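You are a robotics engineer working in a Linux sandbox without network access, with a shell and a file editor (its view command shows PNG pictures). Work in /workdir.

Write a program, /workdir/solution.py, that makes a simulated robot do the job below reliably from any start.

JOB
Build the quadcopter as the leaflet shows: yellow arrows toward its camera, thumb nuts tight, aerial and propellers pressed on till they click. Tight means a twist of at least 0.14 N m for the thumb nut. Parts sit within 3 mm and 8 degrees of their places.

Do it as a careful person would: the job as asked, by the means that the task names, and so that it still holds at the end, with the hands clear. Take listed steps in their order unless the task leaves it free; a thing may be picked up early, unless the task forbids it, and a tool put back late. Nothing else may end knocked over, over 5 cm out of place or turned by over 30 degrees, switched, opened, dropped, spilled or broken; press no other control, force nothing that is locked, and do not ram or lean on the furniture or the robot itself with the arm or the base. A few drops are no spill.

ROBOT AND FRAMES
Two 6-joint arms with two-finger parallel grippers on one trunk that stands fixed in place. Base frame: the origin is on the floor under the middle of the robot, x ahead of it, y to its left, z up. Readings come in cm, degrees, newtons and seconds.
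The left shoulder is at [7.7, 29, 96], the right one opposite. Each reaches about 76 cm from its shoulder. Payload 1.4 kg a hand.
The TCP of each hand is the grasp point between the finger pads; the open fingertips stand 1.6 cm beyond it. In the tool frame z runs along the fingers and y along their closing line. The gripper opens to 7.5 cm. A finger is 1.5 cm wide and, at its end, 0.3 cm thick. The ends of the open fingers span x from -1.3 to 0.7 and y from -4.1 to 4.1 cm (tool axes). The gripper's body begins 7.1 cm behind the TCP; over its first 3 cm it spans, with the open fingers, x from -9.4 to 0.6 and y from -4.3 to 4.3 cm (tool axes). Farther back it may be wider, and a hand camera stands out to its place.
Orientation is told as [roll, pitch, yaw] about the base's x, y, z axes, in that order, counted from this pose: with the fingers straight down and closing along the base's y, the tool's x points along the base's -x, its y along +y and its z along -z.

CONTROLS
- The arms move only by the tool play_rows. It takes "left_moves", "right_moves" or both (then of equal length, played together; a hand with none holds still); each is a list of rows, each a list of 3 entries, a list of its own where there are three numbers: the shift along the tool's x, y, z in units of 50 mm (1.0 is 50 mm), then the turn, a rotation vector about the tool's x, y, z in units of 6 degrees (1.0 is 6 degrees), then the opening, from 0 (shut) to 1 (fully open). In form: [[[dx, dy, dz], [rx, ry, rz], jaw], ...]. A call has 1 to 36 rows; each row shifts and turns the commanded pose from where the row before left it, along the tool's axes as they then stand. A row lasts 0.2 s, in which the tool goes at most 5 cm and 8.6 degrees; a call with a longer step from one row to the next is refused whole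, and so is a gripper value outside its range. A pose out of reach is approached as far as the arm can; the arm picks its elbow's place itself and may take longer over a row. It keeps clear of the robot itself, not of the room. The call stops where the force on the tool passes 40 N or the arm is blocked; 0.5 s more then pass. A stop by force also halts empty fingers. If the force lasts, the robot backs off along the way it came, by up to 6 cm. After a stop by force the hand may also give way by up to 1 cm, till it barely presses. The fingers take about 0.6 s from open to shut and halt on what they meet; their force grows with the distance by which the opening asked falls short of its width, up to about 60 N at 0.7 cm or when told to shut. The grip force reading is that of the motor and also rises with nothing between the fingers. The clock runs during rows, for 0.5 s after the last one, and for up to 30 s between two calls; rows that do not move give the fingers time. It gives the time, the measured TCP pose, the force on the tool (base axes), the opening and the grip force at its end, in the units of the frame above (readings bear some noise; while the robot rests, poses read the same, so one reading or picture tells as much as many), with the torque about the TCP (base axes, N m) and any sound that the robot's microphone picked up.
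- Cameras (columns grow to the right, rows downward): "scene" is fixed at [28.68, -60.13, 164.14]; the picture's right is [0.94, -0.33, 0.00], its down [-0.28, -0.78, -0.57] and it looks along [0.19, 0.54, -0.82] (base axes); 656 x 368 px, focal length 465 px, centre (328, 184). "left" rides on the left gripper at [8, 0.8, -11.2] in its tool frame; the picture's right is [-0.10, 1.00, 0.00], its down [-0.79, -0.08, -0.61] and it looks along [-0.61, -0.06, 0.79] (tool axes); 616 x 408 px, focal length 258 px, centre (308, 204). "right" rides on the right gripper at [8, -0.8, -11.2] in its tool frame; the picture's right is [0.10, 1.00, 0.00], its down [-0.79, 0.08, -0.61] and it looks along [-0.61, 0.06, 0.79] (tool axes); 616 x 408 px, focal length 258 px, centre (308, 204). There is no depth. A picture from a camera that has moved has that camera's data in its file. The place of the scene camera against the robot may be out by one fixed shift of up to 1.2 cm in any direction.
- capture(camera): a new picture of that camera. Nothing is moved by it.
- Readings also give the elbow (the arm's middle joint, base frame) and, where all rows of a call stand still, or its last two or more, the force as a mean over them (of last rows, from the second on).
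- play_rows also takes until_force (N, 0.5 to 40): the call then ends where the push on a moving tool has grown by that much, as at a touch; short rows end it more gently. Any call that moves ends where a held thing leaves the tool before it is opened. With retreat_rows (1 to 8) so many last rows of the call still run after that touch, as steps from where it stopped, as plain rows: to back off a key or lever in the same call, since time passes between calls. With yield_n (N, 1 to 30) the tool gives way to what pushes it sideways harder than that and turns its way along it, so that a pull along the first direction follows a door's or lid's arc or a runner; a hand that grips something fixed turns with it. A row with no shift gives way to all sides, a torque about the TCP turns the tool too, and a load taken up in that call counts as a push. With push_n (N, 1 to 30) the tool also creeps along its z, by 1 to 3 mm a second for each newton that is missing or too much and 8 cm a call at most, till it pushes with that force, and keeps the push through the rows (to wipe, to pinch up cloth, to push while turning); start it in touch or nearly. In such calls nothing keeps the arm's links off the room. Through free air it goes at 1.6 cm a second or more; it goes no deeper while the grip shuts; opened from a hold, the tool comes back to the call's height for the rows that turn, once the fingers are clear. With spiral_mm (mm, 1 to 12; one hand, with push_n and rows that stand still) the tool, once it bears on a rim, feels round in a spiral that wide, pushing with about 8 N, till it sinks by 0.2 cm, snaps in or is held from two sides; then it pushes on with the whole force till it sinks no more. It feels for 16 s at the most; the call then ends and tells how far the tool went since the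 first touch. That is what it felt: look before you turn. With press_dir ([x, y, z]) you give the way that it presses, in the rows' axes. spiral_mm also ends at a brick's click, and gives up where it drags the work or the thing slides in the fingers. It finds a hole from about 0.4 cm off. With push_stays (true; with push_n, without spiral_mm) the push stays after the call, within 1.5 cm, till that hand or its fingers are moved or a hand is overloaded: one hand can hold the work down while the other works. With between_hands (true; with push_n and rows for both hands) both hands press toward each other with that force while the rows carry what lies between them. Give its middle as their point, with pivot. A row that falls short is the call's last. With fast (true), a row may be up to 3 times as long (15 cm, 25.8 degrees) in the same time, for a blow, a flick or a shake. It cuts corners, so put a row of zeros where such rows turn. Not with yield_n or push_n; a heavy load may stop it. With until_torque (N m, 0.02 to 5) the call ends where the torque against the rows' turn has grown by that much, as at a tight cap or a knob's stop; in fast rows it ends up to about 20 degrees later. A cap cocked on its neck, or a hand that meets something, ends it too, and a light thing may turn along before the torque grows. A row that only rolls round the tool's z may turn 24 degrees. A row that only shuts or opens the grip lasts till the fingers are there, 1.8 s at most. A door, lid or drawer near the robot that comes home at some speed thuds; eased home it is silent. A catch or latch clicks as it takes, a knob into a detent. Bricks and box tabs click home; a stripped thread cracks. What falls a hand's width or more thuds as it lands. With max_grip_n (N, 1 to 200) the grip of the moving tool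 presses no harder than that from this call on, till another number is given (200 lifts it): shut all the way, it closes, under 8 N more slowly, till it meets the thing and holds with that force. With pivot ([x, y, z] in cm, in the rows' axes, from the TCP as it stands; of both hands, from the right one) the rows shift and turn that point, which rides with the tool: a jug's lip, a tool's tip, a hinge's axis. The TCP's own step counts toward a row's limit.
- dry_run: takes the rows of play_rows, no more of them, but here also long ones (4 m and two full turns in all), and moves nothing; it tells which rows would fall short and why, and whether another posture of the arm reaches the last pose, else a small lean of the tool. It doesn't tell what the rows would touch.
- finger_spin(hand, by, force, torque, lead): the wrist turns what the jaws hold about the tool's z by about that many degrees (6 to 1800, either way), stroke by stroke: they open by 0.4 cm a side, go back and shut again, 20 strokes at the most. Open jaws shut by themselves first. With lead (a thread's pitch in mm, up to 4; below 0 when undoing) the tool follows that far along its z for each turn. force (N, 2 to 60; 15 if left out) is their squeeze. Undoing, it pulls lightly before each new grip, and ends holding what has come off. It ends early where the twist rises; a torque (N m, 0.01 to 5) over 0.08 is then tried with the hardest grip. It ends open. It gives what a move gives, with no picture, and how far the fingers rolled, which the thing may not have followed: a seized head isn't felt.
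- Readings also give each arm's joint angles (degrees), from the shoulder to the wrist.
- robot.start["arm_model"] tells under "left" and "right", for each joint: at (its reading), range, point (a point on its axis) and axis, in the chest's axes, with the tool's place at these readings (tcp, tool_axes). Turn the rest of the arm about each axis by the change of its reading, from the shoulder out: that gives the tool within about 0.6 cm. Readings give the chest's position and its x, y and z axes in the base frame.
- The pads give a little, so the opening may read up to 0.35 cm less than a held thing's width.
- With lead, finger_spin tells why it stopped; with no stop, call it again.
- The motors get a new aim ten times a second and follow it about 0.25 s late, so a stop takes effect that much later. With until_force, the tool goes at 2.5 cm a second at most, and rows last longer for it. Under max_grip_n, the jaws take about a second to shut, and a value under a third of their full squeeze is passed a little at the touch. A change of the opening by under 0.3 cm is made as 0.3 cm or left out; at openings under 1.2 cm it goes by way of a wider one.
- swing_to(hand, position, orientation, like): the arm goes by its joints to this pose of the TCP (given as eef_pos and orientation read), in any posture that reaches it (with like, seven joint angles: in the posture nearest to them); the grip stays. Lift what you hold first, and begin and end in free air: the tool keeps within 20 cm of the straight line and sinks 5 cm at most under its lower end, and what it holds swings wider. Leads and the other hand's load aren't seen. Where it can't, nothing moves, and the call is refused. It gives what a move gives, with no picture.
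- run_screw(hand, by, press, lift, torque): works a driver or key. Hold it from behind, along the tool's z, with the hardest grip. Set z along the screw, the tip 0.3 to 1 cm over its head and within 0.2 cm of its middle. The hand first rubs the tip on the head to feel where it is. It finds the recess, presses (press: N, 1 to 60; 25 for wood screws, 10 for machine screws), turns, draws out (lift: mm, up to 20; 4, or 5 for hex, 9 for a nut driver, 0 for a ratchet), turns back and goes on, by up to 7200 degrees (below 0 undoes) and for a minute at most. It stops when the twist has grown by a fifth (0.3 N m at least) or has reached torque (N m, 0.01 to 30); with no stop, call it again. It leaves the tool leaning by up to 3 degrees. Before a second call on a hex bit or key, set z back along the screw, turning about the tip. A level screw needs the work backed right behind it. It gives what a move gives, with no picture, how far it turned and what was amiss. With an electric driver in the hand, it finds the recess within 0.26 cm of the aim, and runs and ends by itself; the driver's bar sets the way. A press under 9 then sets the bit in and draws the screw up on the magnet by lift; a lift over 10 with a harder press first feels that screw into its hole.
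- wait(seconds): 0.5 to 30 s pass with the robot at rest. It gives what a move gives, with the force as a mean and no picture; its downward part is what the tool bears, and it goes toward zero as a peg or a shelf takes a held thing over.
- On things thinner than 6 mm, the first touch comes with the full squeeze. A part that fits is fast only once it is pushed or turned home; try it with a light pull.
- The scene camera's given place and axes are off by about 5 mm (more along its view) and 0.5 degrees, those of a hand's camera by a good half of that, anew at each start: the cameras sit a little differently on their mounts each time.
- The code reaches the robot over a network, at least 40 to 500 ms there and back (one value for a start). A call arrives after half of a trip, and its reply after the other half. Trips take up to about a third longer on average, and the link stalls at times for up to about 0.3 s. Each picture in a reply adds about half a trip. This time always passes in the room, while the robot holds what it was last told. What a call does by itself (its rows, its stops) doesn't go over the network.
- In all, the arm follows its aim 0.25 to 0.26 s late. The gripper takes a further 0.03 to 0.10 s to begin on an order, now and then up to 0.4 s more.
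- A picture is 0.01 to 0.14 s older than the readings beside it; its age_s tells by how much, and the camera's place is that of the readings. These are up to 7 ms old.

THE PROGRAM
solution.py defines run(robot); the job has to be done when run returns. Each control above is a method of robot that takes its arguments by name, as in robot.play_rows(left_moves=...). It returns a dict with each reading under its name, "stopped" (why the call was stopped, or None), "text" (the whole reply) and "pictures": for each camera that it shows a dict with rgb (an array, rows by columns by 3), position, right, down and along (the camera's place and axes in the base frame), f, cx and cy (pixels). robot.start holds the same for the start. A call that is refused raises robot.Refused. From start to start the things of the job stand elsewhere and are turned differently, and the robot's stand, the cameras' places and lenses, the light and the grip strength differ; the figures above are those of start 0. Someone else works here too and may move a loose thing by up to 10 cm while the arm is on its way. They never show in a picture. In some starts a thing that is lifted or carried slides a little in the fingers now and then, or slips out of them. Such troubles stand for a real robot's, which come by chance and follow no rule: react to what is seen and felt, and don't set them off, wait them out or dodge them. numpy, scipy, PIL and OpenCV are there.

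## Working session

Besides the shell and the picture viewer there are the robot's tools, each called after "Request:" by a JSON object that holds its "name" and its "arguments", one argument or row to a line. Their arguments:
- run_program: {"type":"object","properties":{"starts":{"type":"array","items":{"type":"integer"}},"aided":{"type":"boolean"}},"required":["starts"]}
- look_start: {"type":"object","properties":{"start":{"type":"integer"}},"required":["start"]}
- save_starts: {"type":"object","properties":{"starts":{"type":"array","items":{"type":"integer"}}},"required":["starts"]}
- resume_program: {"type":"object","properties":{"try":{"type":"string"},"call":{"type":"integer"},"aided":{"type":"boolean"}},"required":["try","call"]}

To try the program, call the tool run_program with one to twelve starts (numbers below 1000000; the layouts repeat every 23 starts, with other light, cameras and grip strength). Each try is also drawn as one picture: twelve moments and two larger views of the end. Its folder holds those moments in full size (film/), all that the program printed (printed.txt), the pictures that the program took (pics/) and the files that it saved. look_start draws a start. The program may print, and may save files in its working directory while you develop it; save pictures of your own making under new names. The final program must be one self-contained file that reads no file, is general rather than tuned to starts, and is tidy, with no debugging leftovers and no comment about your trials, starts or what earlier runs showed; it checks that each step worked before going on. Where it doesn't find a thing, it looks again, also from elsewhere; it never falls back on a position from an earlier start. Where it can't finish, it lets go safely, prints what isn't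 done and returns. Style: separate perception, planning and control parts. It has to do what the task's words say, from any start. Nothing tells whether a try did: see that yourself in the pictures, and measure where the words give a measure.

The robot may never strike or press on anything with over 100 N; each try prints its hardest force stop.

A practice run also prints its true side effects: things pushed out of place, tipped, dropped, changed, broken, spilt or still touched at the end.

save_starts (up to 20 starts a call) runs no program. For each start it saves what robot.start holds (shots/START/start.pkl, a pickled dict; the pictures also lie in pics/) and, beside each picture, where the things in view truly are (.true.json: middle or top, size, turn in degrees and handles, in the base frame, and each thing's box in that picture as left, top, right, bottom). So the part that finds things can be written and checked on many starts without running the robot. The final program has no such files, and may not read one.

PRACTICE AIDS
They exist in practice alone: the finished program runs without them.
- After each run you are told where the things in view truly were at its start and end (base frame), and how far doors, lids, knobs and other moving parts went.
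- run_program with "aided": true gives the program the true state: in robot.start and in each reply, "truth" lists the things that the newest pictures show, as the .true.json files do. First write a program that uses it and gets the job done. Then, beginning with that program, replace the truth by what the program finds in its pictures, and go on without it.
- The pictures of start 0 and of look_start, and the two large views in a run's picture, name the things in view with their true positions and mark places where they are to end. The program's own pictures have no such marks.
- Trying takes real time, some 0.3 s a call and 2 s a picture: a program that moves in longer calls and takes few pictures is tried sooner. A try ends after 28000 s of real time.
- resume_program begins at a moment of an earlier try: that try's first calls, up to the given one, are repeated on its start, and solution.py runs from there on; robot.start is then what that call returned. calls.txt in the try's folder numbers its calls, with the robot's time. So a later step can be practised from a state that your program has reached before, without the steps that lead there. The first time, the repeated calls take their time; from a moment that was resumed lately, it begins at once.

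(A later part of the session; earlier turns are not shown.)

View /workdir/runs/022_start66/film.png

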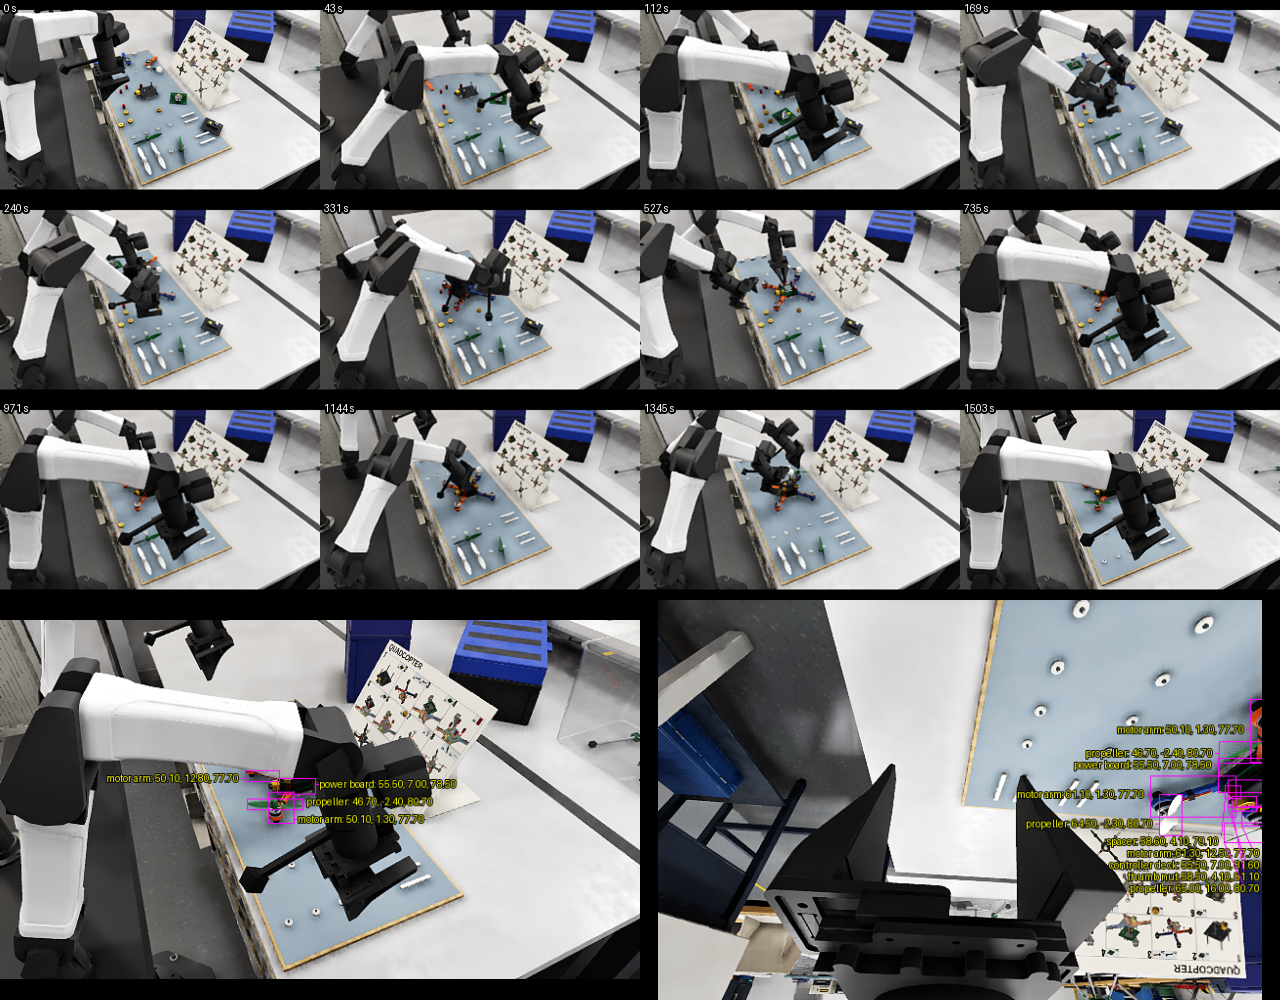

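```bash
cd /workdir && sed -n 1,300p src/60_plan.py
```

```text
# =================================================================================== planning: room

def tool_pose(position, bearing, lean, spin=0.0):
    """The fingers lean from straight down toward a bearing, and are then spun about their own axis."""
    return moved(turn(Z, bearing) @ turn(Y, -np.asarray(lean)) @ pose(FINGERS_DOWN) @ turn(Z, spin), position)


def thinned(points, spacing):
    return points[np.unique(np.round(points / spacing), axis=0, return_index=True)[1]]


CAMERA = box((-1.5, 1.5), (-2.2, 2.2), (-2.6, 0.2), "dark").placed(shift(8, 0, -11.2) @ turn(Y, rad(-37.7)))
HAND = Shape([*PALM.solids, CAMERA, box((-2, 8.5), (-0.8, 0.8), (-13.3, -11.7), "dark"),
              rod(3.6, (-20, -13), "dark", at=(-4.4, 0), sides=8)], spacing=0.5)


def hand_clouds():
    """Points on the fingertips, the fingers and the rest of the hand, each with the side that it opens to."""
    finger = FINGERS[0]
    end, root = (np.array([(x, y, z) for x in (least, 0.6) for y in (inner, outer)]) for z, least, inner, outer in FINGER_SECTIONS[:2])
    faces = np.linspace((end[:2] + end[2:]) / 2, (root[:2] + root[2:]) / 2, 4)[1:]
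    tip = np.vstack([rows.reshape(-1, 3) for rows in (np.linspace(end, root, 10), np.linspace(end[:2], end[2:], 5)[1:-1], faces)])
    shank = thinned(finger.cloud[finger.cloud[:, 2] < -1.2], 1.2)
    rest = np.vstack([CAMERA.corners, thinned(HAND.cloud, 2.2)])
    pairs = [np.vstack([np.c_[points * [1, side, 1], np.full(len(points), side / 2)] for side in (1, -1)]) for points in (tip, shank)]
    return *pairs, np.c_[rest, np.zeros(len(rest))]


FINGERTIPS, SHANKS, HAND_BULK = hand_clouds()
LINE_OF_SIGHT = np.linspace(CAMERA.corners.mean(0), Z, 14)[:-3]


def finger_points(width):
    points = np.vstack([FINGERTIPS, SHANKS])
    return points[:, :3] + points[:, 3:] * Y * width


# What stands round the mat, in its axes: the table, the leaflet behind the mat, and room for other things.
SURROUNDINGS = Shape([box((-21.5, 40), (-60, 60), (-1, TABLE_TOP - MAT_TOP), "white"), box((29, 40), (-60, 60), (0, 30), "white"),
                      Solid([(x, y, z) for x, z in ((21.5, 0), (40, 0), (29, 28), (40, 28)) for y in (-20, 20)], "white"),
                      *(box((-21, 40), (56 * side, 60 * side), (0, 10), "white") for side in (1, -1))], spacing=20)


class Relief:
    """The heights of bodies on a grid, once for each of three margins round them."""
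    CELL, MARGINS, LOW, SIZE = 0.1, (1, 4, 10), np.array([15, -80]), (950, 1600)

    def __init__(self, bodies):
        self.heights = np.zeros((len(self.MARGINS), *self.SIZE), np.float32)
        for body in bodies:
            (i, j), patch = self._patch(body.shape, body.pose.tobytes())
            field = self.heights[:, i:i + patch.shape[1], j:j + patch.shape[2]]
            np.maximum(field, patch[:, :field.shape[1], :field.shape[2]], out=field)

    @classmethod
    @functools.lru_cache(200)
    def _patch(cls, shape, packed_pose):
        """The first cell and the heights of the piece of the grid that one body covers."""
        at = moved(np.frombuffer(packed_pose).reshape(4, 4), np.r_[-cls.LOW, 0])
        cells = apply(at, shape.corners)[:, :2] / cls.CELL
        first = np.maximum(cells.min(0) - max(cls.MARGINS) - 1, 0).astype(int)
        heights = np.zeros(np.maximum(cells.max(0) + max(cls.MARGINS) + 2 - first, 1).astype(int), np.float32)
        normals = shape.normals @ at[:3, :3].T
        planes = np.split(np.c_[normals, shape.levels + normals @ at[:3, 3]], shape.starts[1:])
        for solid, own in zip(shape.solids, planes):
            corners, own = apply(at, solid.corners), own[own[:, 2] > 0.15]
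            outline = cv2.convexHull(np.round(8 * (corners[:, :2] / cls.CELL - first - 0.5))[:, ::-1].astype(np.int32))
            i, j = np.nonzero(cv2.fillConvexPoly(np.zeros(heights.shape, np.uint8), outline, 1, shift=3))
            tops = (own[:, 3] - (np.c_[i, j] + first + 0.5) * cls.CELL @ own[:, :2].T) / own[:, 2]
            heights[i, j] = np.maximum(heights[i, j], tops.min(1, initial=corners[:, 2].max()))
        discs = [cv2.getStructuringElement(cv2.MORPH_ELLIPSE, (2 * margin + 1,) * 2) for margin in cls.MARGINS]
        return first, np.array([cv2.dilate(heights, disc) for disc in discs])

    def gaps(self, poses, points, margins, widths=0.0):
        """For each margin and pose, the least height of the points over the relief.

        A fourth column of the points tells what share of the width they move along y.
        """
        points = np.c_[points[:, :3], np.ones(len(points)), points[:, 3:].sum(1)].T.astype(np.float32)
        rows = np.concatenate([poses[:, :3], poses[:, :3, 1:2] * np.reshape(widths, (-1, 1, 1))], 2).astype(np.float32)
        rows[:, :2, 3] -= self.LOW
        rows[:, :2] /= self.CELL
        gaps = np.zeros((len(margins), len(poses)))
        for first in range(0, len(poses), 1000):
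            x, y, z = np.swapaxes(rows[first:first + 1000], 0, 1) @ points
            cells = x.astype(np.int32) * self.SIZE[1] + y.astype(np.int32)
            gaps[:, first:first + 1000] = [(z - self.heights[k].take(cells, mode="clip")).min(1) for k in margins]
        return gaps

    def hand_cost(self, tools, widths, openings):
        """How tight it is for a hand to come straight down to these poses and shut; infinite where it would touch."""
        costs, rows = np.zeros(len(tools)), np.arange(len(tools))
        checks = [(FINGERTIPS, openings, (0, 1, 2), 0.12, 0.4), (HAND_BULK, openings, (2,), 0.4, 2),
                  (SHANKS, openings, (1, 2), 0.2, 0.6), (FINGERTIPS, widths, (0,), 0.12, 0.13)]
        for cloud, apart, margins, least, ample in checks:
            gaps = self.gaps(tools[rows], cloud, margins, apart[rows])
            costs[rows] += np.where(gaps[0] < least, np.inf, 0.5 * np.clip((ample - gaps) / (ample - least), 0, 1).sum(0))
            rows = rows[np.isfinite(costs[rows])]
        return costs

    def sight_cost(self, tools):
        """How badly a hand's camera sees what the fingers are to take at these poses: hidden, or from too low."""
        hidden = np.clip(-self.gaps(moved(tools, 1.3 * Z), LINE_OF_SIGHT, [2])[0], 0, 1)
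        return 3 * hidden + 8 * np.maximum(-tools[:, 2, 0] - 0.64, 0) ** 1.5

    def part_cost(self, kind, poses):
        """Infinite where a part that comes straight down to these poses would be too near to something."""
        return np.where(self.gaps(poses, kind.shape.cloud, [1])[0] > -0.1, 0, np.inf)


# A nut is turned so far to start it on its thread, and then by strokes of so many rows of this step.
FIRST_TWIST, STROKE_ROWS, STROKE_STEP = rad(24), [2, 3, 4, 5], rad(8)


def reach_cost(chain, tools, rise=3.0):
    """How near to the arm's limits it is to be at these poses, and so far over them."""
    room = chain.room(tools)
    rows = room > 0.2
    room[rows] = np.minimum(room[rows], chain.room(moved(tools[rows], rise * Z)) + 0.2)
    return np.where(room > 0.2, 0.3 * np.maximum(3.5 - room, 0) + np.maximum(1.5 - room, 0) ** 2, np.inf)


def strain_cost(chain, tools):
    """How ill the arm's posture suits work in touch at these poses: nearly straight, or with the wrist near a limit."""
    sideways = np.abs(chain.joints_for(tools)[:, 4] - np.pi / 2)
    return np.maximum(3.5 - chain.room(tools), 0) ** 2 / 3 + (np.maximum(sideways - rad(40), 0) / rad(15)) ** 2


def repeat_cost(tried, tools):
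    """How like these poses are to those that have been tried."""
    return sum(1.5 * np.exp(-np.sum((offset(tool, tools) / np.r_[[1.5] * 3, rad([25] * 3)]) ** 2, -1)) for tool in tried)


def twist_cost(chain, tools, axes, angle):
    """How hard it is for the arm to turn its tool clockwise by this angle, from these poses and about uprights through these points."""
    ends = turn(Z, -angle, axes) @ tools
    swing = np.abs(chain.joints_for(ends) - chain.joints_for(tools))[:, 1:4].max(1) / angle
    return reach_cost(chain, ends, 1) + strain_cost(chain, ends) + strain_cost(chain, tools) + 2 * swing ** 2


def push_cost(chain, kind, poses, tools):
    """How hard it is for the arm to press a part home, or to screw it on, with its tool at these poses."""
    if kind is NUT:
        return twist_cost(chain, tools, poses[:, :3, 3], FIRST_TWIST)
    joints = chain.joints_for(tools)
    lead = kind.push * chain.lead(joints, (inverse(tools) @ poses)[:, :3, 3], kind in PROPELLERS)
    beyond = np.maximum(chain.limits[:, 0] - joints - 1.3 * lead, joints + 1.3 * lead - chain.limits[:, 1])
    return (np.abs(lead).max(1) / rad(8)) ** 2 + np.maximum(beyond, 0).sum(1) / rad(2)


# ================================================================================== planning: grips

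# A way to hold a part: the tool's pose and the point between the pads in the part's axes, the width
# there, the cost, and what it adds to the cost to fit the part with this grip.
Grip = collections.namedtuple("Grip", "pose site width cost fitting")
LEANS = [-45, -40, -30, -20, -10, 0, 10, 20, 30, 35, 40, 45, 50, 55, 60]


def handle(site, bearings, width, depths, leans=LEANS, cost=0.0, fitting=0.0, axes=np.eye(4)):
    """Grips on a site of a part, from bearings and with leans in degrees, and with the fingertips so far past it."""
    return [Grip(moved(axes @ tool_pose((0, 0, 0), rad(bearing), rad(lean)), site) @ shift(0.38 * max(depth, 0), 0, depth - 1.55),
                 site, width, cost + 1.2 * (max(depths) - depth), fitting + 0.3 * ((lean - 15) / 25) ** 2)
            for bearing in bearings for lean in leans for depth in depths]


def end_handle(site, width, depths, cost, pitch=0.0):
    """Grips that shut along a part's z, or so far off it, while it lies on its side."""
    return [grip for side in (1, -1) for grip in handle(site, (0, 180), width, depths, LEANS, cost, np.inf, turn(X, pitch + side * np.pi / 2))]


def handles_of(kind):
    along, across, all_round, over = (0, 180), (90, 270), range(0, 360, 30), range(-140, 141, 5)
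    if kind in (ORANGE_ARM, BLUE_ARM):
        return [*(grip for x, fitting in ((2.4, 0), (3.6, 0.4), (6.0, 2.5)) for grip in handle((x, 0, 0.45), along, 1.56, (0.45, 0.7, 1.0), fitting=fitting)),
                *handle((-1, 0, 0.6), along, 1.62, (0.1, 0.4), cost=2, fitting=np.inf),
                *handle((MOTOR_OUT, 0, 1.75), all_round, 2.72, [0.2], LEANS[3:], 0.7, 6),
                *handle((MOTOR_OUT, 0, 1.9), across, 2.72, (0.4, 0.9), over[::2], 1, np.inf),
                *handle((MOTOR_OUT, 0, -0.9), across, 1.55, [0.4], range(-180, 180, 10), 1, np.inf)]
    if kind is POWER_BOARD:
        return [grip for bearing, width in zip(range(0, 360, 90), (3.22, 3.36) * 2) for back, cost in ((0, 0), (1.1, 0.7))
                for grip in handle(apply(turn(Z, rad(bearing)), (-back, 0, 1.1)), [bearing], width, (-0.1, 0.15, 0.5), cost=cost)]
    if kind is DECK:
        return [*(grip for x in (0, -1.5, 1.5) for grip in handle((x, 0, 1.2), along, 3.0, (0, 0.25, 0.55), cost=0.5 * abs(x))),
                *handle((0, 0, 1.2), across, 5.0, (0, 0.25, 0.55), cost=0.3),
                *handle((-SOCKET_BACK, 0, 2.5), all_round, 1.52, (-0.1, 0.35), LEANS[5:], 0.8, 1.5)]
    if kind is SPACER:
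        return handle((0, 0, 1.55), [0], 1.27, (0.2, 0.5, 0.8), over)
    if kind is NUT:
        return handle((0, 0, 0.85), [0], 2.1, (0, 0.2, 0.45), over)
    if kind is AERIAL:
        pin_in_sight, pin_hidden = [lean for lean in over if lean >= 15], [lean for lean in over if lean < 15]
        return [*(grip for leans, fitting in ((pin_in_sight, 0), (pin_hidden, np.inf))
                  for grip in handle((0, 0, 5.85), [0], 3.8, (0.5, 1.0, 1.4), leans, 0, fitting)),
                *handle((0, 0, 1.45), [0], 1.24, (-0.1, 0.3), over, 1, np.inf),
                *handle((0, 0, 3.2), [0], 0.6, [0.4], over, 1.2, np.inf), *end_handle((0, 1.2, 6.03), 1.49, (0.1, 0.5), 1.2)]
    return [*handle((0, 0, 0.85), along, 1.57, (0.1, 0.3, 0.55)),
            *(grip for z, cost in ((1.35, 0.5), (1.55, 0.7), (1.75, 1.1))
              for grip in handle((0, 0, z), across, 1.57, (0, 0.4), [*range(-100, 30, 10), *range(30, 101, 5)], cost, 2.5)),
            *end_handle((0, 0, 1), 2.0, (-0.1, 0.3), 1),
            *(grip for side in (1, -1) for grip in end_handle((2.6 * side, 0, 0.54), 0.2, (-0.1, 0.3), 2.5, side * BLADE_PITCH[kind.name]))]


# Rows of grips that can be used: the gripped part's pose, the grip's number, and the hand's pose, width and opening.
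Options = collections.namedtuple("Options", "poses grips tools widths openings costs")


class Grips:
    """The ways of holding one kind of part. Its twins are the turns that leave it as it is."""
    PLAY, LEAST_PLAY = 0.45, 0.25
    PLAY_COSTS = {LEAST_PLAY: 2.0, 0.5: 0.6, 0.85: 0.0, 1.4: 0.0}

    def __init__(self, kind):
        self.kind = kind
        self.poses, self.sites, self.widths, self.costs, self.fitting = map(np.array, zip(*filter(self._shuts, handles_of(kind))))
        spins = turn(Z, rad(np.arange(0, 360, 15.0)))
        self.twins = (kind.symmetries[:, None] @ spins).reshape(-1, 4, 4) if kind.is_round else kind.symmetries

    def _shuts(self, grip):
        """Whether the fingers reach a grip's site before they meet the part elsewhere."""
        return self.kind.shape.depth(apply(grip.pose, finger_points(grip.width + 0.1))).max() < 0.1

    def at(self, poses, costs=0.0, play=PLAY):
        """The grips from above on the part at each of these poses."""
        tools = poses[:, None] @ self.poses
        turns, grips = np.nonzero((tools[..., 2, 2] < -0.4) & (np.abs(tools[..., 2, 1]) < 0.6))
        costs = np.broadcast_to(costs, len(poses))[turns] + self.costs[grips]
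        return Options(poses[turns], grips, tools[turns, grips], self.widths[grips], self.widths[grips] + 2 * play, costs)

    def loosely(self, at):
        """The grips on a part that lies so, with those that turn it a little as the fingers shut on it."""
        exact, rows = self.at(at @ self.twins), []
        sites, closing = apply(exact.poses, self.sites[exact.grips, None])[:, 0], exact.tools[:, :3, 1]
        slopes = np.arcsin(closing[:, 2])
        for levelling, twist, play in itertools.product((0, 1), rad([0, 12, -12, 24, -24, 33, -33]), self.PLAY_COSTS):
            needed = (np.abs(slopes) > 0.04 * levelling - 1e-6) & (np.abs(slopes) < 0.5 + (1 - levelling)) & (play < 1 + 3 * abs(twist))
            step = turn(Z, twist, sites) @ turn(unit(np.cross(closing, Z)), -levelling * slopes, sites)
            costs = exact.costs + 4 * (abs(twist) + levelling * np.abs(slopes)) + self.PLAY_COSTS[play]
            option = Options(step @ exact.poses, exact.grips, step @ exact.tools, exact.widths, exact.widths + 2 * play, costs)
            rows.append([column[needed & (option.openings < FULL_OPENING)] for column in option])
        return Options(*map(np.concatenate, zip(*rows)))

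    def lapsing(self, at):
        """The grips that leave a part so, with those from which it still has to tip back to its rest."""
        tilts = rad([0, 10, -10, 20, -20] if self.kind in PROPELLERS and at[2, 2] > 0.9 else [0])
        poses = at @ self.twins[:, None] @ shift(z=0.85 * np.abs(np.sin(tilts))) @ turn(X, tilts)
        return self.at(poses.reshape(-1, 4, 4), np.tile(3 * np.abs(tilts), len(self.twins)))

    def usable(self, found, at, relief, spun=False):
        """Those options in which the open hand gets past the relief, and past the part itself as it lies, or is spun to lie."""
        costs = found.costs + 3 * np.abs(found.tools[:, 2, 1])
        own, tools = Relief([Body(self.kind.shape, at)]), at @ self.poses[found.grips] if spun else found.tools
        near, farther = own.gaps(tools, FINGERTIPS, (0, 1), found.openings)
        costs = np.where((near > 0.1) & (np.abs(found.tools[:, 2, 1]) < 0.45), costs + 0.6 * (farther < 0.1) + 2 * np.maximum(0.3 - near, 0), np.inf)
        rows = np.flatnonzero(np.isfinite(costs))
        costs[rows] += relief.hand_cost(found.tools[rows], found.widths[rows], found.openings[rows])
        rows = np.flatnonzero(np.isfinite(costs))
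        costs[rows[own.gaps(tools[rows], SHANKS, [0], found.openings[rows])[0] < 0.1]] = np.inf
        return Options(*(column[np.isfinite(costs)] for column in found._replace(costs=costs)))


grips_of = functools.cache(Grips)


# ================================================================================== planning: moves

# Where a part is taken up: its pose as the shut fingers have it, and how far they must open before.
Taking = collections.namedtuple("Taking", "part pose opening")
# Where a part is let go: at its slot, or at a spot where it will come to this rest.
Leaving = collections.namedtuple("Leaving", "pose slot rest")
# One pick and place. The grip is the tool's pose in the part's axes.
Move = collections.namedtuple("Move", "side grip width taking leaving cost")


class Table:
    """For each hand and grip, the cheapest way to take up or to leave a part."""

    def __init__(self, kind):
        self.costs = np.full((len(SIDES), len(grips_of(kind).poses)), np.inf)
        self.ways = np.empty(self.costs.shape, object)

    def offer(self, hand, grips, costs, way):
        """Takes in rows of grips and costs; way gives what is to be kept for a row."""
        order = np.argsort(costs)
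        for row in order[np.unique(grips[order], return_index=True)[1]]:
            if costs[row] < self.costs[hand, grips[row]]:
                self.costs[hand, grips[row]], self.ways[hand, grips[row]] = costs[row], way(row)


class Planner:
    """Finds the next move on a part's way to its slot, by free spots on the mat if need be.

    Ghosts are bodies that aren't there yet, but that a move should allow for.
    """
    MOVE_COST, CLEARING_COST = 3.0, 8.0

    def __init__(self, scene):
        self.scene, self.within_reach = scene, set()
        self.setbacks = {kind: np.zeros(len(grips_of(kind).poses)) for kind in LOOSE_KINDS}
```

```bash
cd /workdir && sed -n 300,493p src/60_plan.py; grep -vE "glide|press|travel|measure" runs/022_start63/trace.txt | cut -c1-220 | head -40
```

```text
        self.setbacks = {kind: np.zeros(len(grips_of(kind).poses)) for kind in LOOSE_KINDS}

    def blame(self, kind, grip):
        """Makes a grip that has missed or lost a part, and those like it, dearer from now on."""
        change = offset(grip, grips_of(kind).poses) / np.r_[[0.8] * 3, rad([20] * 3)]
        self.setbacks[kind] += np.exp(-np.sum(change ** 2, -1))

    def fixed_relief(self, ghosts=(), without=None):
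        scene = self.scene
        built = [body for body in scene.built if body is not without]
        return Relief([scene.mat, Body(SURROUNDINGS, scene.mat.pose), *scene.holders, *built, *ghosts])

    def loose_relief(self, *left_out):
        return Relief([body for body in self.scene.loose if body not in left_out])

    def next_move(self, steps):
        """The next move for these open slots of each step, or None if there is no way."""
        for part in self.scene.loose:
            if part not in self.within_reach:
                self.within_reach.add(part)
                move = self._shut_in(part, steps) and self._parking(part, steps, [])
                if move:
                    self.within_reach.remove(part)
                    return move
        farthest = max(slot.goal[0, 3] for slot in steps[0])
        for slots in ([slot for slot in steps[0] if slot.goal[0, 3] > farthest - 3], steps[0]):
            for kind in dict.fromkeys(slot.kind for slot in slots):
                parts = [part for part in self.scene.loose if part.kind is kind]
                takings = self._takings(parts, kind, self.fixed_relief())
                leavings = self._fittings([slot for slot in slots if slot.kind is kind], [])
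                if np.isinf(takings.costs.min() + leavings.costs.min()):
                    continue
                if (takings.costs + leavings.costs).min() > takings.costs.min() + leavings.costs.min() + self.MOVE_COST:
                    self._add_spots(parts, leavings, leavings, [])
                move = self._cleared(self._best(kind, takings, leavings) or self._fetching(kind, takings), steps, [])
                if move:
                    return move
        return None

    def adapted(self, chain, held, width, leaving):
        """The way of leaving a part that has slid in the fingers: at its slot if that can still be done, else at a spot."""
        kind, slot = held.kind, leaving.slot
        if slot:
            spins = rad(np.arange(-180, 180, 7.5) if kind.is_round or kind in PROPELLERS else np.zeros(1))
            poses, widths = leaving.pose @ turn(Z, spins), np.full(len(spins), width)
            tools = poses @ inverse(held.pose)
            costs = self.fixed_relief(self.scene.loose).hand_cost(moved(tools, (slot.left_at + 0.15) * Z), widths, widths + 2 * Grips.LEAST_PLAY)
            costs += reach_cost(chain, tools, slot.entry + 0.5) + push_cost(chain, kind, poses, tools) + 2 * np.abs(spins)
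            if costs.min() < (14 if kind is NUT else 8):
                return Leaving(poses[costs.argmin()], slot, None)
        return self.any_spot(chain, kind, inverse(held.pose), width, leaving.pose)

    def any_spot(self, chain, kind, grip, width, at):
        """A free and handy spot for a part that is now held so and at this pose; it is set as level as the hand allows."""
        twins = kind.rests[0] @ grips_of(kind).twins
        up = twins[np.argmax(twins[:, 2, :3] @ at[2, :3]), 2, :3]
        relief = self.fixed_relief(self.scene.loose)
        crowded, found = Relief([*self.scene.holders, *self.scene.built, *self.scene.loose]), []
        for share in (1, 0.75, 0.5, 0.25, 0):
            lying = laid(kind.shape, tipped(at, -up, share))
            if (lying @ grip)[2, 2] > -0.3:
                continue
            steps = self._free_places(kind, lying, crowded)[:800]
            fall = max(MAT_TOP + 0.3 - apply(lying @ grip, finger_points(width + 1))[:, 2].min(), 0)
            poses, widths = moved(steps @ lying, fall * Z), np.full(len(steps), width)
            costs = relief.hand_cost(poses @ grip, widths, widths + 2 * Grips.PLAY) + reach_cost(chain, poses @ grip)
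            costs += 0.15 * np.abs(steps[:, 0, 3] - 45) + 0.03 * norm(poses[:, :3, 3] - at[:3, 3], axis=1)
            costs += 5 * min(angle_between(up, lying[2, :3]), 1) + 4 * fall
            rest = settled(kind.shape, lying, kind.weight_at)
            found += [(costs[row], Leaving(poses[row], None, steps[row] @ rest)) for row in np.argsort(costs)[:1] if np.isfinite(costs[row])]
        return min(found, key=lambda item: item[0])[1] if found else None

    def _fetching(self, kind, takings):
        """A move that brings a part to a handier spot, by whichever grip can take it up."""
        grips = grips_of(kind)
        for hand, grip in np.transpose(np.unravel_index(np.argsort(takings.costs, None)[:6], takings.costs.shape)):
            taking = takings.ways[hand, grip]
            leaving = taking and self.any_spot(self.scene.chains[hand], kind, grips.poses[grip], grips.widths[grip], taking.pose)
            if leaving:
                return Move(SIDES[hand], grips.poses[grip], grips.widths[grip], taking, leaving, takings.costs[hand, grip])
        return None

    def _ghosts(self, kind, steps):
        """The parts that will have been fitted when it is the turn of this kind."""
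        before = itertools.takewhile(lambda slots: all(slot.kind is not kind for slot in slots), steps)
        return [Body(slot.kind.shape, slot.goal) for slots in before for slot in slots]

    def _shut_in(self, part, steps):
        """Whether a part will lie under those that are fitted before it, or be hard to get at past them."""
        ghosts = self._ghosts(part.kind, steps)
        now, then = (self._takings([part], part.kind, self.fixed_relief(more), Relief([])).costs.min() for more in ([], ghosts))
        return then > now + 1.5 or Relief(ghosts).gaps(part.pose[None], part.shape.cloud, [2])[0, 0] < 0

    def _parking(self, part, steps, waiting):
        """A move that puts a part where it is out of the way of the drone and of the waiting moves."""
        kind, ghosts = part.kind, self._ghosts(part.kind, steps)
        slots = [slot for slots in steps for slot in slots if slot.kind is kind]
        keep_clear = [Body(slot.kind.shape, slot.goal) for slot in steps[0]]
        for move in waiting:
            for at in (move.taking.pose, move.leaving.pose):
                keep_clear += [Body(shape, at @ move.grip) for shape in (HAND, *FINGERS)] + [Body(move.taking.part.shape, at)]
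        spots = Table(kind)
        self._add_spots([part], self._fittings(slots, ghosts), spots, ghosts, keep_clear)
        return self._cleared(self._best(kind, self._takings([part], kind, self.fixed_relief()), spots), steps, waiting)

    def _cleared(self, move, steps, waiting):
        """The move itself, or the one that takes away a loose part that is in its way."""
        if move is None:
            return None
        part = move.taking.part
        poses = np.array([move.taking.pose, move.leaving.pose])
        widths, openings = np.full(2, move.width), np.array([move.taking.opening, move.width + 2 * Grips.LEAST_PLAY])
        for other in self.scene.loose:
            if other is not part and norm(poses[:, :3, 3] - other.middle, axis=1).min() < 28:
                relief = Relief([other])
                if np.isinf(relief.hand_cost(poses @ move.grip, widths, openings).sum() + relief.part_cost(part.kind, poses[1:])[0]):
                    waits = len(waiting) > 2 or any(other is earlier.taking.part for earlier in waiting)
                    return None if waits else self._parking(other, steps, waiting + [move])
        return move

    def _takings(self, parts, kind, fixed, loose=None):
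        table, grips = Table(kind), grips_of(kind)
        for part in parts:
            found = grips.usable(grips.loosely(part.pose), part.pose, fixed)
            crowding = (loose or self.loose_relief(part)).hand_cost(found.tools, found.widths, found.openings)
            costs = found.costs + np.minimum(crowding, self.CLEARING_COST) + self.setbacks[kind][found.grips]
            costs += fixed.sight_cost(found.tools) + part.failures * RANDOM.uniform(0, 2, len(costs))
            for hand, chain in enumerate(self.scene.chains):
                table.offer(hand, found.grips, costs + reach_cost(chain, found.tools),
                            lambda row: Taking(part, found.poses[row], found.openings[row]))
        return table

    def _fittings(self, slots, ghosts):
        kind = slots[0].kind
        table, grips, fixed, loose = Table(kind), grips_of(kind), self.fixed_relief(ghosts), self.loose_relief()
        spins = rad(np.arange(0, 360, 15.0) if kind.is_round or kind in PROPELLERS else np.zeros(1))
        for slot in slots:
            goal = moved(slot.goal, slot.left_at * Z)
            found = grips.usable(grips.at(goal @ turn(Z, spins), play=Grips.LEAST_PLAY), goal, fixed, spun=True)
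            crowding = loose.hand_cost(found.tools, found.widths, found.openings)
            costs = found.costs + np.minimum(crowding, self.CLEARING_COST) + grips.fitting[found.grips]
            costs += repeat_cost(slot.tried, found.tools)
            if kind is NUT:
                costs += fixed.hand_cost(turn(Z, -FIRST_TWIST, goal[:3, 3]) @ found.tools, found.widths, found.openings)
            for hand, chain in enumerate(self.scene.chains):
                effort = reach_cost(chain, found.tools, slot.entry + 1.2) + push_cost(chain, kind, found.poses, found.tools)
                table.offer(hand, found.grips, costs + effort, lambda row: Leaving(moved(found.poses[row], -slot.left_at * Z), slot, None))
        return table

    def _add_spots(self, parts, goals, spots, ghosts, keep_clear=()):
        """Offers to the table of spots those from which further moves lead these parts to the goals."""
        scene, kind, layers = self.scene, parts[0].kind, []
        relief = self.fixed_relief([*ghosts, *scene.loose])
        crowded = Relief([*scene.holders, *scene.built, *scene.loose, *ghosts, *keep_clear])
        for rest in kind.rests[:kind.rests_on_mat]:
            steps = self._free_places(kind, rest, crowded)[:80 if kind.is_round else 300]
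            if len(steps):
                taking = self._spot_table(kind, True, rest, steps, relief)
                alike = kind not in PROPELLERS or rest[2, 2] < 0.9
                layers.append((rest, steps, taking[0], *(taking if alike else self._spot_table(kind, False, rest, steps, relief))))
        for rest, steps, taking, leaving, poses in layers * 4:
            onward = (taking + np.minimum(goals.costs, spots.costs)).min((1, 2)) + self.MOVE_COST + 1.5 * (rest[2, 2] < 0.9)
            carried = cdist(steps[:, :2, 3], [part.middle[:2] for part in parts]).min(1)
            totals = leaving + (onward + 0.025 * carried)[:, None, None]
            for hand, (best, costs) in enumerate(zip(totals.argmin(0), totals.min(0))):
                spots.offer(hand, np.arange(len(best)), costs, lambda row: Leaving(poses(best[row], hand, row), None, steps[best[row]] @ rest))

    def _free_places(self, kind, rest, relief):
        """Random shifts and turns that bring a part from its rest to where it lies free on the mat."""
        places = apply(self.scene.mat.pose, RANDOM.uniform([-16, -40, 0], [12, 40, 0], (3000, 3)))
        steps = shift(*places.T[:2]) @ turn(Z, RANDOM.uniform(-np.pi, np.pi, len(places)))
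        corners = apply(steps @ rest, kind.shape.corners[::4])
        steps = steps[beyond_mat(self.scene.mat, corners.reshape(-1, 3)).reshape(len(steps), -1).max(1) < -1]
        return steps[relief.gaps(moved(steps @ rest, -MAT_TOP / 2 * Z), thinned(kind.shape.cloud, 0.8), [2])[0] > 0]

    def _spot_table(self, kind, taking, rest, steps, relief):
        """The cost for each spot, hand and grip, and a function that gives the pose of the part gripped so."""
        grips, middle = grips_of(kind), shift(*self.scene.mat.pose[:2, 3])
        at = middle @ rest
        found = grips.usable(grips.at(at @ grips.twins) if taking else grips.lapsing(at), at, Relief([self.scene.mat]))
        steps = steps @ inverse(middle)
        tools = steps[:, None] @ found.tools
        reach = np.array([reach_cost(chain, tools.reshape(-1, 4, 4)).reshape(tools.shape[:2]) for chain in self.scene.chains])
        spots, rows = np.nonzero(np.isfinite(reach).any(0))
        room = relief.hand_cost(tools[spots, rows], found.widths[rows], found.openings[rows]) + found.costs[rows]
        room += relief.sight_cost(tools[spots, rows]) if taking else 0
        table = np.full((len(steps), len(SIDES), len(grips.poses)), np.inf)
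        chosen = np.zeros(table.shape, int)
        for hand, costs in enumerate(room + reach[:, spots, rows]):
            order = np.argsort(-costs)
            cells = spots[order], hand, found.grips[rows[order]]
            table[cells], chosen[cells] = costs[order], rows[order]
        return table, lambda spot, hand, grip: steps[spot] @ found.poses[chosen[spot, hand, grip]]

  43.7 #36 BEGUN []
  43.7 #36 MOVE power board right (62.1,-3.4,77.1) L45 b56 -> (40.1,13.4,77.0) L45 b73 spot cost 8.2
  77.8 #38 refit power board 0.00 [-1.4 1.5 1.1 -5.2 1.6 -0.1]
  77.8 #38 LOST power board [62.58 -2.36 76.01]
  77.8 #38 SEARCH [62.58 -2.36 76.01]
  99.0 #47 refit controller deck 0.14 [-1.8 -0.7 0.8 -0.3 -0.3 -0.4]
  99.0 #47 refit aerial 0.24 [-0.6 -1. 0.6 0.3 -0.1 0.6]
  99.0 #47 SEARCHED [62.58 -2.36 76. ] gone [] found [('power board', array([64.15, 3.84, 74.64]), np.float64(-1.0), 0.3)] missing []
  99.0 #47 taken False w 7.50/3.22 
  99.0 #47 MOVE orange motor arm left (47.2,46.8,77.6) L19 b90 -> (48.7,5.9,77.6) L20 b45 front left orange motor arm cost 1.1
 119.0 #50 refit orange motor arm 0.44 [-0.6 0.6 -0.3 0.2 0.8 -0.1]
 128.0 #58 taken True w 1.51/1.56 [ 0.4 0.3 0.1 0.5 0.1 -0.3]
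 139.7 #68 engaged True
 143.0 #71 lowered True [-0.1 0.5 -0.2 0.2 0.5 0.1]
 147.1 #76 IN PLACE front left orange motor arm [ 0.2 -0. -0.5 -0.7 0.1 0.1] 0.30
 147.1 #76 FITTED front left orange motor arm False
 147.1 #76 MOVE orange motor arm left (66.6,28.9,77.0) L41 b42 -> (48.5,18.0,77.6) L50 b-45 front right orange motor arm cost 3.2
 151.4 #78 refit orange motor arm 0.22 [ 0.1 0.3 0.7 0.3 0. -0. ]
 159.3 #85 taken True w 1.51/1.56 [-2. 0. -0.3 -0.2 -0.9 0.4]
 177.1 #101 engaged True
 180.4 #104 lowered True [-0.3 0.1 -0.2 0.2 0.6 0.1]
 184.5 #109 IN PLACE front right orange motor arm [ 0.2 0.5 -0.5 0.8 0.4 0.7] 0.30
 184.5 #109 FITTED front right orange motor arm False
 184.5 #109 NO MOVE
 184.5 #109 SEARCH
 228.6 #145 SEARCHED gone [] found [] missing []
 228.6 #145 NO MOVE
 228.6 #145 SEARCH
 278.6 #181 refit controller deck 0.25 [ 1.2 0.5 -1. 0.1 -0.4 0.1]
 278.6 #181 SEARCHED gone [] found [] missing []
 278.6 #181 NO MOVE
 278.6 #181 SEARCH
 327.4 #217 refit controller deck 0.25 [-0.6 0.3 0.4 -0.1 0.1 -0.3]
 327.4 #217 SEARCHED gone [] found [] missing []
 327.4 #217 NO MOVE
 327.4 #217 SEARCH
 376.1 #253 refit controller deck 0.24 [ 1.4 0.2 -0.5 0.2 -0. 0.1]
 376.1 #253 SEARCHED gone [] found [] missing []
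 376.1 #253 NO MOVE
 376.1 #253 SEARCH
```

```bash
cd /workdir && sed -n 95,294p src/50_find.py; sed -n 128,200p src/20_parts.py
```

```text
        poses = first = self._distinct(kind, poses, scores, count, 0.7, 20)
        random, middle = np.random.default_rng(0), shift(*kind.shape.middle)
        for size in np.geomspace(0.4, 0.08, 12):
            steps = random.normal(size=(24, 6)) * size * np.r_[[1] * 3, [1 / max(kind.shape.radius, 4)] * 3]
            steps[0] = 0
            trials = poses[:, None] @ middle @ pose(Rotation.from_rotvec(steps[:, 3:]).as_matrix(), steps[:, :3]) @ inverse(middle)
            scores = self.rate(template, trials.reshape(-1, 4, 4)).reshape(len(poses), -1)
            scores -= 2 / kind.shape.radius * angle_between(trials[..., 2, :3], first[:, None, 2, :3]) ** 2
            poses = trials[np.arange(len(poses)), scores.argmax(1)]
        return self._distinct(kind, poses, scores.max(1), count, 0.4, 10)

    @staticmethod
    def _distinct(kind, poses, scores, count, distance, degrees):
        """The best poses, of which none are alike and only a few stand for the same place."""
        kept = []
        for at in poses[np.argsort(-scores)]:
            crowd = [other for other in kept if abs(at[2, 2] - other[2, 2]) < 0.5 and kind.alike(at, other, 0.7 * kind.shape.radius, 181)]
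            if len(crowd) < 1 + kind.shape.radius and not any(kind.alike(at, other, distance, degrees) for other in crowd):
                kept.append(at)
            if len(kept) == count:
                break
        return np.array(kept)

    def _proposals(self, template, rest, mat, lifts):
        """For each bearing of a part that lies so, the places where the cells have its materials."""
        kind, size = template.kind, np.array(self.shares.shape[1:])
        points, materials, weights, anchor, mark = template.upper_side(rest)
        seeds = self.cells[:, :, 0][self.shares[mark].max(-1) > 1.25 * self.least] * [1, 1, 0]
        seeds = seeds[beyond_mat(mat, seeds) < (1 if mark == WHITE else 5)]
        upright = kind.is_round and abs(rest[2, 2]) > 0.99
        bearings = np.linspace(0, 2 * np.pi, 1 if upright else round(12 + 4 * kind.shape.radius), endpoint=False)
        strides = np.array([size[1] * size[2], size[2], 1])
        for lift in lifts if len(seeds) else []:
            places = seeds[self.at(seeds + (anchor[2] + lift) * Z, mark) > self.least]
            starts = np.round((places - self.low * [1, 1, 0]) / self.CELL).astype(int) @ strides
            for at in shift(z=lift) @ turn(Z, bearings) @ shift(*-anchor[:2]) if len(places) else []:
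                steps = np.round((apply(at, points) - self.low * Z) / self.CELL).astype(int)
                steps[:, 2] = np.clip(steps[:, 2], 0, size[2] - 1)
                scores = self.shares.take(starts[:, None] + (steps @ strides + materials * size.prod()), mode="clip") @ weights
                for _ in range(12 if upright else 6):
                    if scores.max() > self.least:
                        yield scores.max(), moved(at @ rest, places[scores.argmax()])
                        scores[norm(places - places[scores.argmax()], axis=1) < 2] = 0

    def rate(self, template, poses):
        """How much more of each of a part's materials the views show on it than round it, at these poses."""
        middles, points = apply(poses, template.kind.shape.middle), apply(poses, template.points).astype(np.float32)
        shown, counted = np.zeros((2, len(poses), 2, len(template.weights)), np.float32)
        for view, layers, *_ in self.sources:
            (pixels, depths), distances = view.project(middles), norm(middles - view.eye, axis=1)
            rows = np.flatnonzero(view.covers(pixels, -10) & (depths > 3) & (distances < 48))
            towards = ((view.eye - middles[rows])[:, None] @ poses[rows, :3, :3])[:, 0]
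            roles = template.roles[np.argmax(towards @ template.DIRECTIONS.T, 1)]
            pixels = view.project(points[rows])[0] + 0.5
            weights = roles * (view.covers(pixels, 0) * (25 / distances[rows, None]) ** 2 / 255)[:, None].astype(np.float32)
            cells = (pixels.astype(np.int32) @ np.array([1, view.size[0]], np.int32)) * len(MATERIALS)
            shown[rows] += (weights * layers.take(cells + template.materials, mode="clip")[:, None]) @ template.groups
            counted[rows] += (weights * layers.take(cells + MIXED, mode="clip")[:, None]) @ template.groups
        on, off = np.moveaxis(shown / (counted + 4), 1, 0)
        sunk = np.maximum(TABLE_TOP - apply(poses, template.kind.shape.corners[::3])[..., 2].min(1), 0)
        return (on - off) @ template.weights - 0.2 * sunk


class Template:
    """Points on and round the faces of each of a part's materials.

    The roles tell, for each direction of view, which of them show that material and which don't.
    """
    DIRECTIONS = unit(np.random.default_rng(0).normal(size=(240, 3)))

    def __init__(self, kind):
        shape, random = kind.shape, np.random.default_rng(0)
        self.kind, self.skin = kind, shape.materials[shape.skin_faces]
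        self.skin[np.bincount(self.skin)[self.skin] < 10] = MIXED
        own, areas = np.unique(self.skin[self.skin != MIXED], return_counts=True)
        self.weights = areas ** 0.3 / np.sum(areas ** 0.3)
        self.materials = np.repeat(own, (40 + 160 * self.weights).astype(int))
        self.points = np.array([random.choice(shape.skin_points[self.skin == material]) for material in self.materials])
        self.points[::2] += 0.7 * unit(random.normal(size=self.points[::2].shape))
        self.groups = (self.materials[:, None] == own).astype(np.float32)
        faces = np.array([shape.cast(self.points + 30 * way, np.tile(-way, (len(self.points), 1)))[1] for way in self.DIRECTIONS])
        met = np.where(faces < 0, MAT, shape.materials[faces])
        self.roles = np.stack([met == self.materials, (met != self.materials) & (met != MIXED)], 1)

    def upper_side(self, rest):
        """Points in the faces that show as the part lies so, with their materials and weights, and the
        middle and the material of the most telling ones."""
        shape = self.kind.shape
        normals = shape.normals[shape.skin_faces]
        rows = np.flatnonzero((normals @ rest[2, :3] > -0.3) & (self.skin != MIXED))
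        groups = {material: rows[self.skin[rows] == material] for material in np.unique(self.skin[rows])}
        rows = np.concatenate([group[::1 + len(group) // 40] for group in groups.values()])
        points, materials = apply(rest, shape.skin_points[rows] - 0.1 * normals[rows]), self.skin[rows]
        weights = np.bincount(materials)[materials] ** -1.0
        mark = YELLOW if YELLOW in groups else self.kind.colour
        telling = points[materials == mark]
        return points, materials, weights / weights.sum(), telling[norm(telling - telling.mean(0), axis=1).argmin()], mark


template_of = functools.cache(Template)


def shown_skin(stage, body, count=150):
    """Pixels and materials of points on a body's faces that a view shows, and their share of those facing it."""
    view, shape, at = stage.view, body.shape, body.seen_at(stage.view)
    towards = unit(apply(inverse(at), view.eye) - shape.skin_points)
    rows = np.flatnonzero(np.sum(towards * shape.normals[shape.skin_faces], 1) > 0.2)
    rows = rows[::1 + len(rows) // count]
    points = apply(at, shape.skin_points[rows])
    pixels, depths = view.project(points)
    shown = view.covers(pixels) & (depths > 3)
    if shown.any():
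        shown[shown] = stage.cast(pixels[shown])[0] > norm(points[shown] - view.eye, axis=1) - 0.2
    return pixels[shown], shape.materials[shape.skin_faces[rows[shown]]], shown.mean()


def views_of(body, views, bodies, count, least=0.0):
    """The views that show the body best; the merit of one is the share that it shows, over the distance."""
    merits = []
    for view in views:
        middle = apply(body.seen_at(view), body.shape.middle)
        pixel, depth = view.project(middle)
        near = depth > 3 and view.covers(pixel, -view.focal * body.shape.radius / depth)
        merits.append(shown_skin(Stage(view, bodies), body, 30)[2] / norm(middle - view.eye) if near else 0)
    return [views[k] for k in np.argsort(merits)[::-1][:count] if merits[k] > max(0.25 * max(merits), least)]


def agreement(body, views, bodies):
    """How well the colours and the edges in the views bear the body out, from 0 to 1."""
    colours, materials, edges = [], [], []
    for view in views:
        stage = Stage(view, bodies)
        pixels, own, _ = shown_skin(stage, body)
        outline = Outline(stage, body, 2)
        if len(pixels) and len(outline.rows):
            colours.append(shares(view.colours(pixels[None])[0], own))
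            materials.append(own)
            edges.append(outline.misses(0.8)[2][outline.clear])
    if not colours:
        return 0.0
    colours, materials, edges = map(np.concatenate, (colours, materials, edges))
    known = materials != MIXED
    if not known.any() or not len(edges):
        return 0.0
    return float(np.average(colours[known], weights=np.bincount(materials)[materials[known]] ** -0.4) * edges.mean())


def clash(a, b):
    """Whether two bodies claim the same space. A part may rest on a holder, or be put over its pin."""
    if norm(a.middle - b.middle) > a.shape.radius + b.shape.radius:
        return False
    depths = [one.shape.depth(apply(inverse(one.pose) @ other.pose, other.shape.cloud)) for one, other in ((b, a), (a, b))]
    return max(np.mean(d > -0.1) for d in (depths if b.kind else depths[:1])) > 0.2


def supported(body, bodies):
    """Whether a body touches the table or another body, and hasn't sunk into the table."""
    points = apply(body.pose, body.shape.cloud)
    gaps = [points[:, 2].min() - MAT_TOP, *(-other.shape.depth(apply(inverse(other.pose), points)).max() for other in bodies[1:]
                                            if norm(other.middle - body.middle) < other.shape.radius + body.shape.radius)]
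    return min(gaps) < 0.8 and gaps[0] > TABLE_TOP - MAT_TOP - 0.7


def find(kind, wanted, evidence, views, bodies, lifts=(-0.5, 0, 0.4, 0.8), tilts=(np.eye(4),)):
    """Up to so many parts of a kind that the views show besides the known bodies."""
    def fitted(body, best):
        Fit(best, bodies + [body], Unknowns({body: body.belief(0.5, 10)}, [], [])).run(round(5 + kind.shape.radius), 8, 5, 3)
        return [(agreement(body, best, bodies + [body]), body)] if supported(body, bodies) else []

    tried, found = [], []
    for at in evidence.suggest(kind, 16 + 4 * wanted, bodies[0], lifts, tilts):
        body = Body(kind.shape, at, kind=kind)
        sure = [other for score, other in found if score > 0.28]
        if len(sure) == wanted:
            break
        if any(clash(body, other) for other in sure):
            continue
        best = views_of(body, views, bodies + [body], 6)
        tried += fitted(body, best)
        if kind in PROPELLERS and tried and tried[-1][1] is body and tried[-1][0] > 0.12:
            tried += [item for other in kind.rolled(body.pose) for item in fitted(Body(kind.shape, other, kind=kind), best)]
        found = []
        for score, body in sorted(tried, key=lambda item: -item[0]):
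            if score > 0.15 and not any(clash(body, other) for other in bodies[1:] + [other for _, other in found]):
                found.append((score, body))
    return [body for _, body in found[:wanted]]


def find_mat(views):
    """The mat, as the oblong of its size that holds the most of the colour at the middle of the table."""
    middle = grid(np.arange(42, 70.0), np.arange(-30, 31.0), [MAT_TOP]).reshape(-1, 3)
    evidence = Evidence([view for view in views if take_mat_colour(view, middle)], (26, -66, MAT_TOP), (88, 66, MAT_TOP))
    field, found = evidence.shares[MAT, :, :, 0] + 2 * evidence.shares[WOOD, :, :, 0], []
    for bearing in rad(np.arange(-20, 21, 1.0)):
        corners = apply(turn(Z, bearing), MAT_SHAPE.corners)[:, 1::-1] / Evidence.CELL + 120
        oblong = cv2.fillConvexPoly(np.zeros((241, 241), np.float32), cv2.convexHull(np.round(corners).astype(np.int32)), 1)
        held = cv2.filter2D(field - 0.3, -1, oblong / oblong.sum(), borderType=cv2.BORDER_CONSTANT)
        found.append((held.max(), bearing, evidence.cells.reshape(-1, 3)[held.argmax()]))
    _, bearing, centre = max(found, key=lambda item: item[0])
    return Body(MAT_SHAPE, moved(turn(Z, bearing), centre))
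              rod(3, (-15, -9), "dark", at=(-4.4, 0), sides=8)])


def laid(shape, at):
    """This pose, shifted so that the shape's middle is over the origin and its lowest point at the mat's height."""
    return moved(at, [*-apply(at, shape.middle)[:2], MAT_TOP - apply(at, shape.corners)[:, 2].min()])


def settled(shape, at, weight_at):
    """The pose into which a shape tips when it is let go on the mat at this one."""
    planes, down = ConvexHull(shape.corners).equations, -at[2, :3]
    for _ in range(8):
        down = planes[np.argmax(planes[:, :3] @ down / -(planes[:, :3] @ weight_at + planes[:, 3])), :3]
    return laid(shape, tipped(at, down))


class Kind:
    """One sort of part: its shape, its telling colour, and the ways in which it may lie.

    Its symmetries are the turns that leave it as it is; round parts may also spin about their z.
    A part that clicks home is first tried with a push of so many newtons.
    """

    def __init__(self, name, solids, colour, count, downs, weight_at=None, symmetries=(), is_round=False, rests_on_mat=1, push=0):
        self.name, self.shape, self.colour, self.count = name, Shape(solids), MATERIALS.index(colour), count
        self.weight_at = self.shape.middle if weight_at is None else np.array(weight_at, float)
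        self.rests = [settled(self.shape, tipped(np.eye(4), down), self.weight_at) for down in downs]
        self.symmetries, self.is_round = np.array([np.eye(4), *symmetries]), is_round
        self.rests_on_mat, self.push = rests_on_mat, push

    def gap(self, a, b):
        """How far apart the middles of two poses are, and the least turn between them in degrees."""
        twins = a @ self.symmetries
        turns = angle_between(twins[:, :3, 2], b[:3, 2]) if self.is_round else norm(rotvec(inverse(twins) @ b), axis=1)
        return norm(apply(a, self.shape.middle) - apply(b, self.shape.middle)), np.degrees(turns.min())

    def rolled(self, at):
        """The other ways in which a long part may lie on the mat along the same line."""
        poses = [settled(self.shape, at @ turn(X, angle), self.weight_at) for angle in rad([] if self.is_round else [90, 180, 270])]
        return [moved(other, (apply(at, self.weight_at) - apply(other, self.weight_at)) * [1, 1, 0]) for other in poses]

    def alike(self, a, b, distance, degrees):
        if norm(a[:3, 3] - b[:3, 3]) > distance + 2 * self.shape.radius:
            return False
        apart, turned = self.gap(a, b)
        return apart < distance and turned < degrees


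def ring_kind(name, radius, height, colour):
    flip = turn(X, np.pi, (0, 0, height / 2))
    return Kind(name, ring_solids(radius, height, colour), colour, 4, [-Z, X], symmetries=[flip], is_round=True)


MAT_SHAPE, HOLDERS = Shape(mat_solids(), spacing=1.0), tray_holders()
BASE = Kind("base plate", base_solids(), "dark", 1, [-Z])
ORANGE_ARM, BLUE_ARM = (Kind(colour + " motor arm", arm_solids(colour), colour, 2, [-Z, Y, -Y, Z], (6.3, 0, 0.8), rests_on_mat=3)
                        for colour in ("orange", "blue"))
POWER_BOARD = Kind("power board", power_board_solids(), "green", 1, [-Z, Z], (0, 0, 0.4))
DECK = Kind("controller deck", deck_solids(), "dark", 1, [-Z, Z], (0, 0, 0.5))
SPACER = ring_kind("spacer", 0.635, SPACER_TALL, "red")
NUT = ring_kind("thumb nut", 1.05, NUT_TALL, "yellow")
AERIAL = Kind("aerial", aerial_solids(), "dark", 1, [X, Z], (0, 0, 4.8), is_round=True, push=15)
GREEN_PROPELLER, WHITE_PROPELLER = PROPELLERS = [
    Kind(name, propeller_solids(name.split()[0], pitch), name.split()[0], 2, [-Z, Y], (0, 0, 0.7), [turn(Z, np.pi)],
         rests_on_mat=2, push=23) for name, pitch in BLADE_PITCH.items()]
LOOSE_KINDS = [POWER_BOARD, ORANGE_ARM, BLUE_ARM, DECK, GREEN_PROPELLER, NUT, SPACER, AERIAL, WHITE_PROPELLER]
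for _kind in (ORANGE_ARM, BLUE_ARM):
    _kind.rests.append(shift(-ORANGE_ARM.shape.middle[0], 0, MAT_TOP + PLATE_TOP))


class Slot:
    """A part's place in the drone, in the axes of the part that bears it, and how far it slides on to get there.
```

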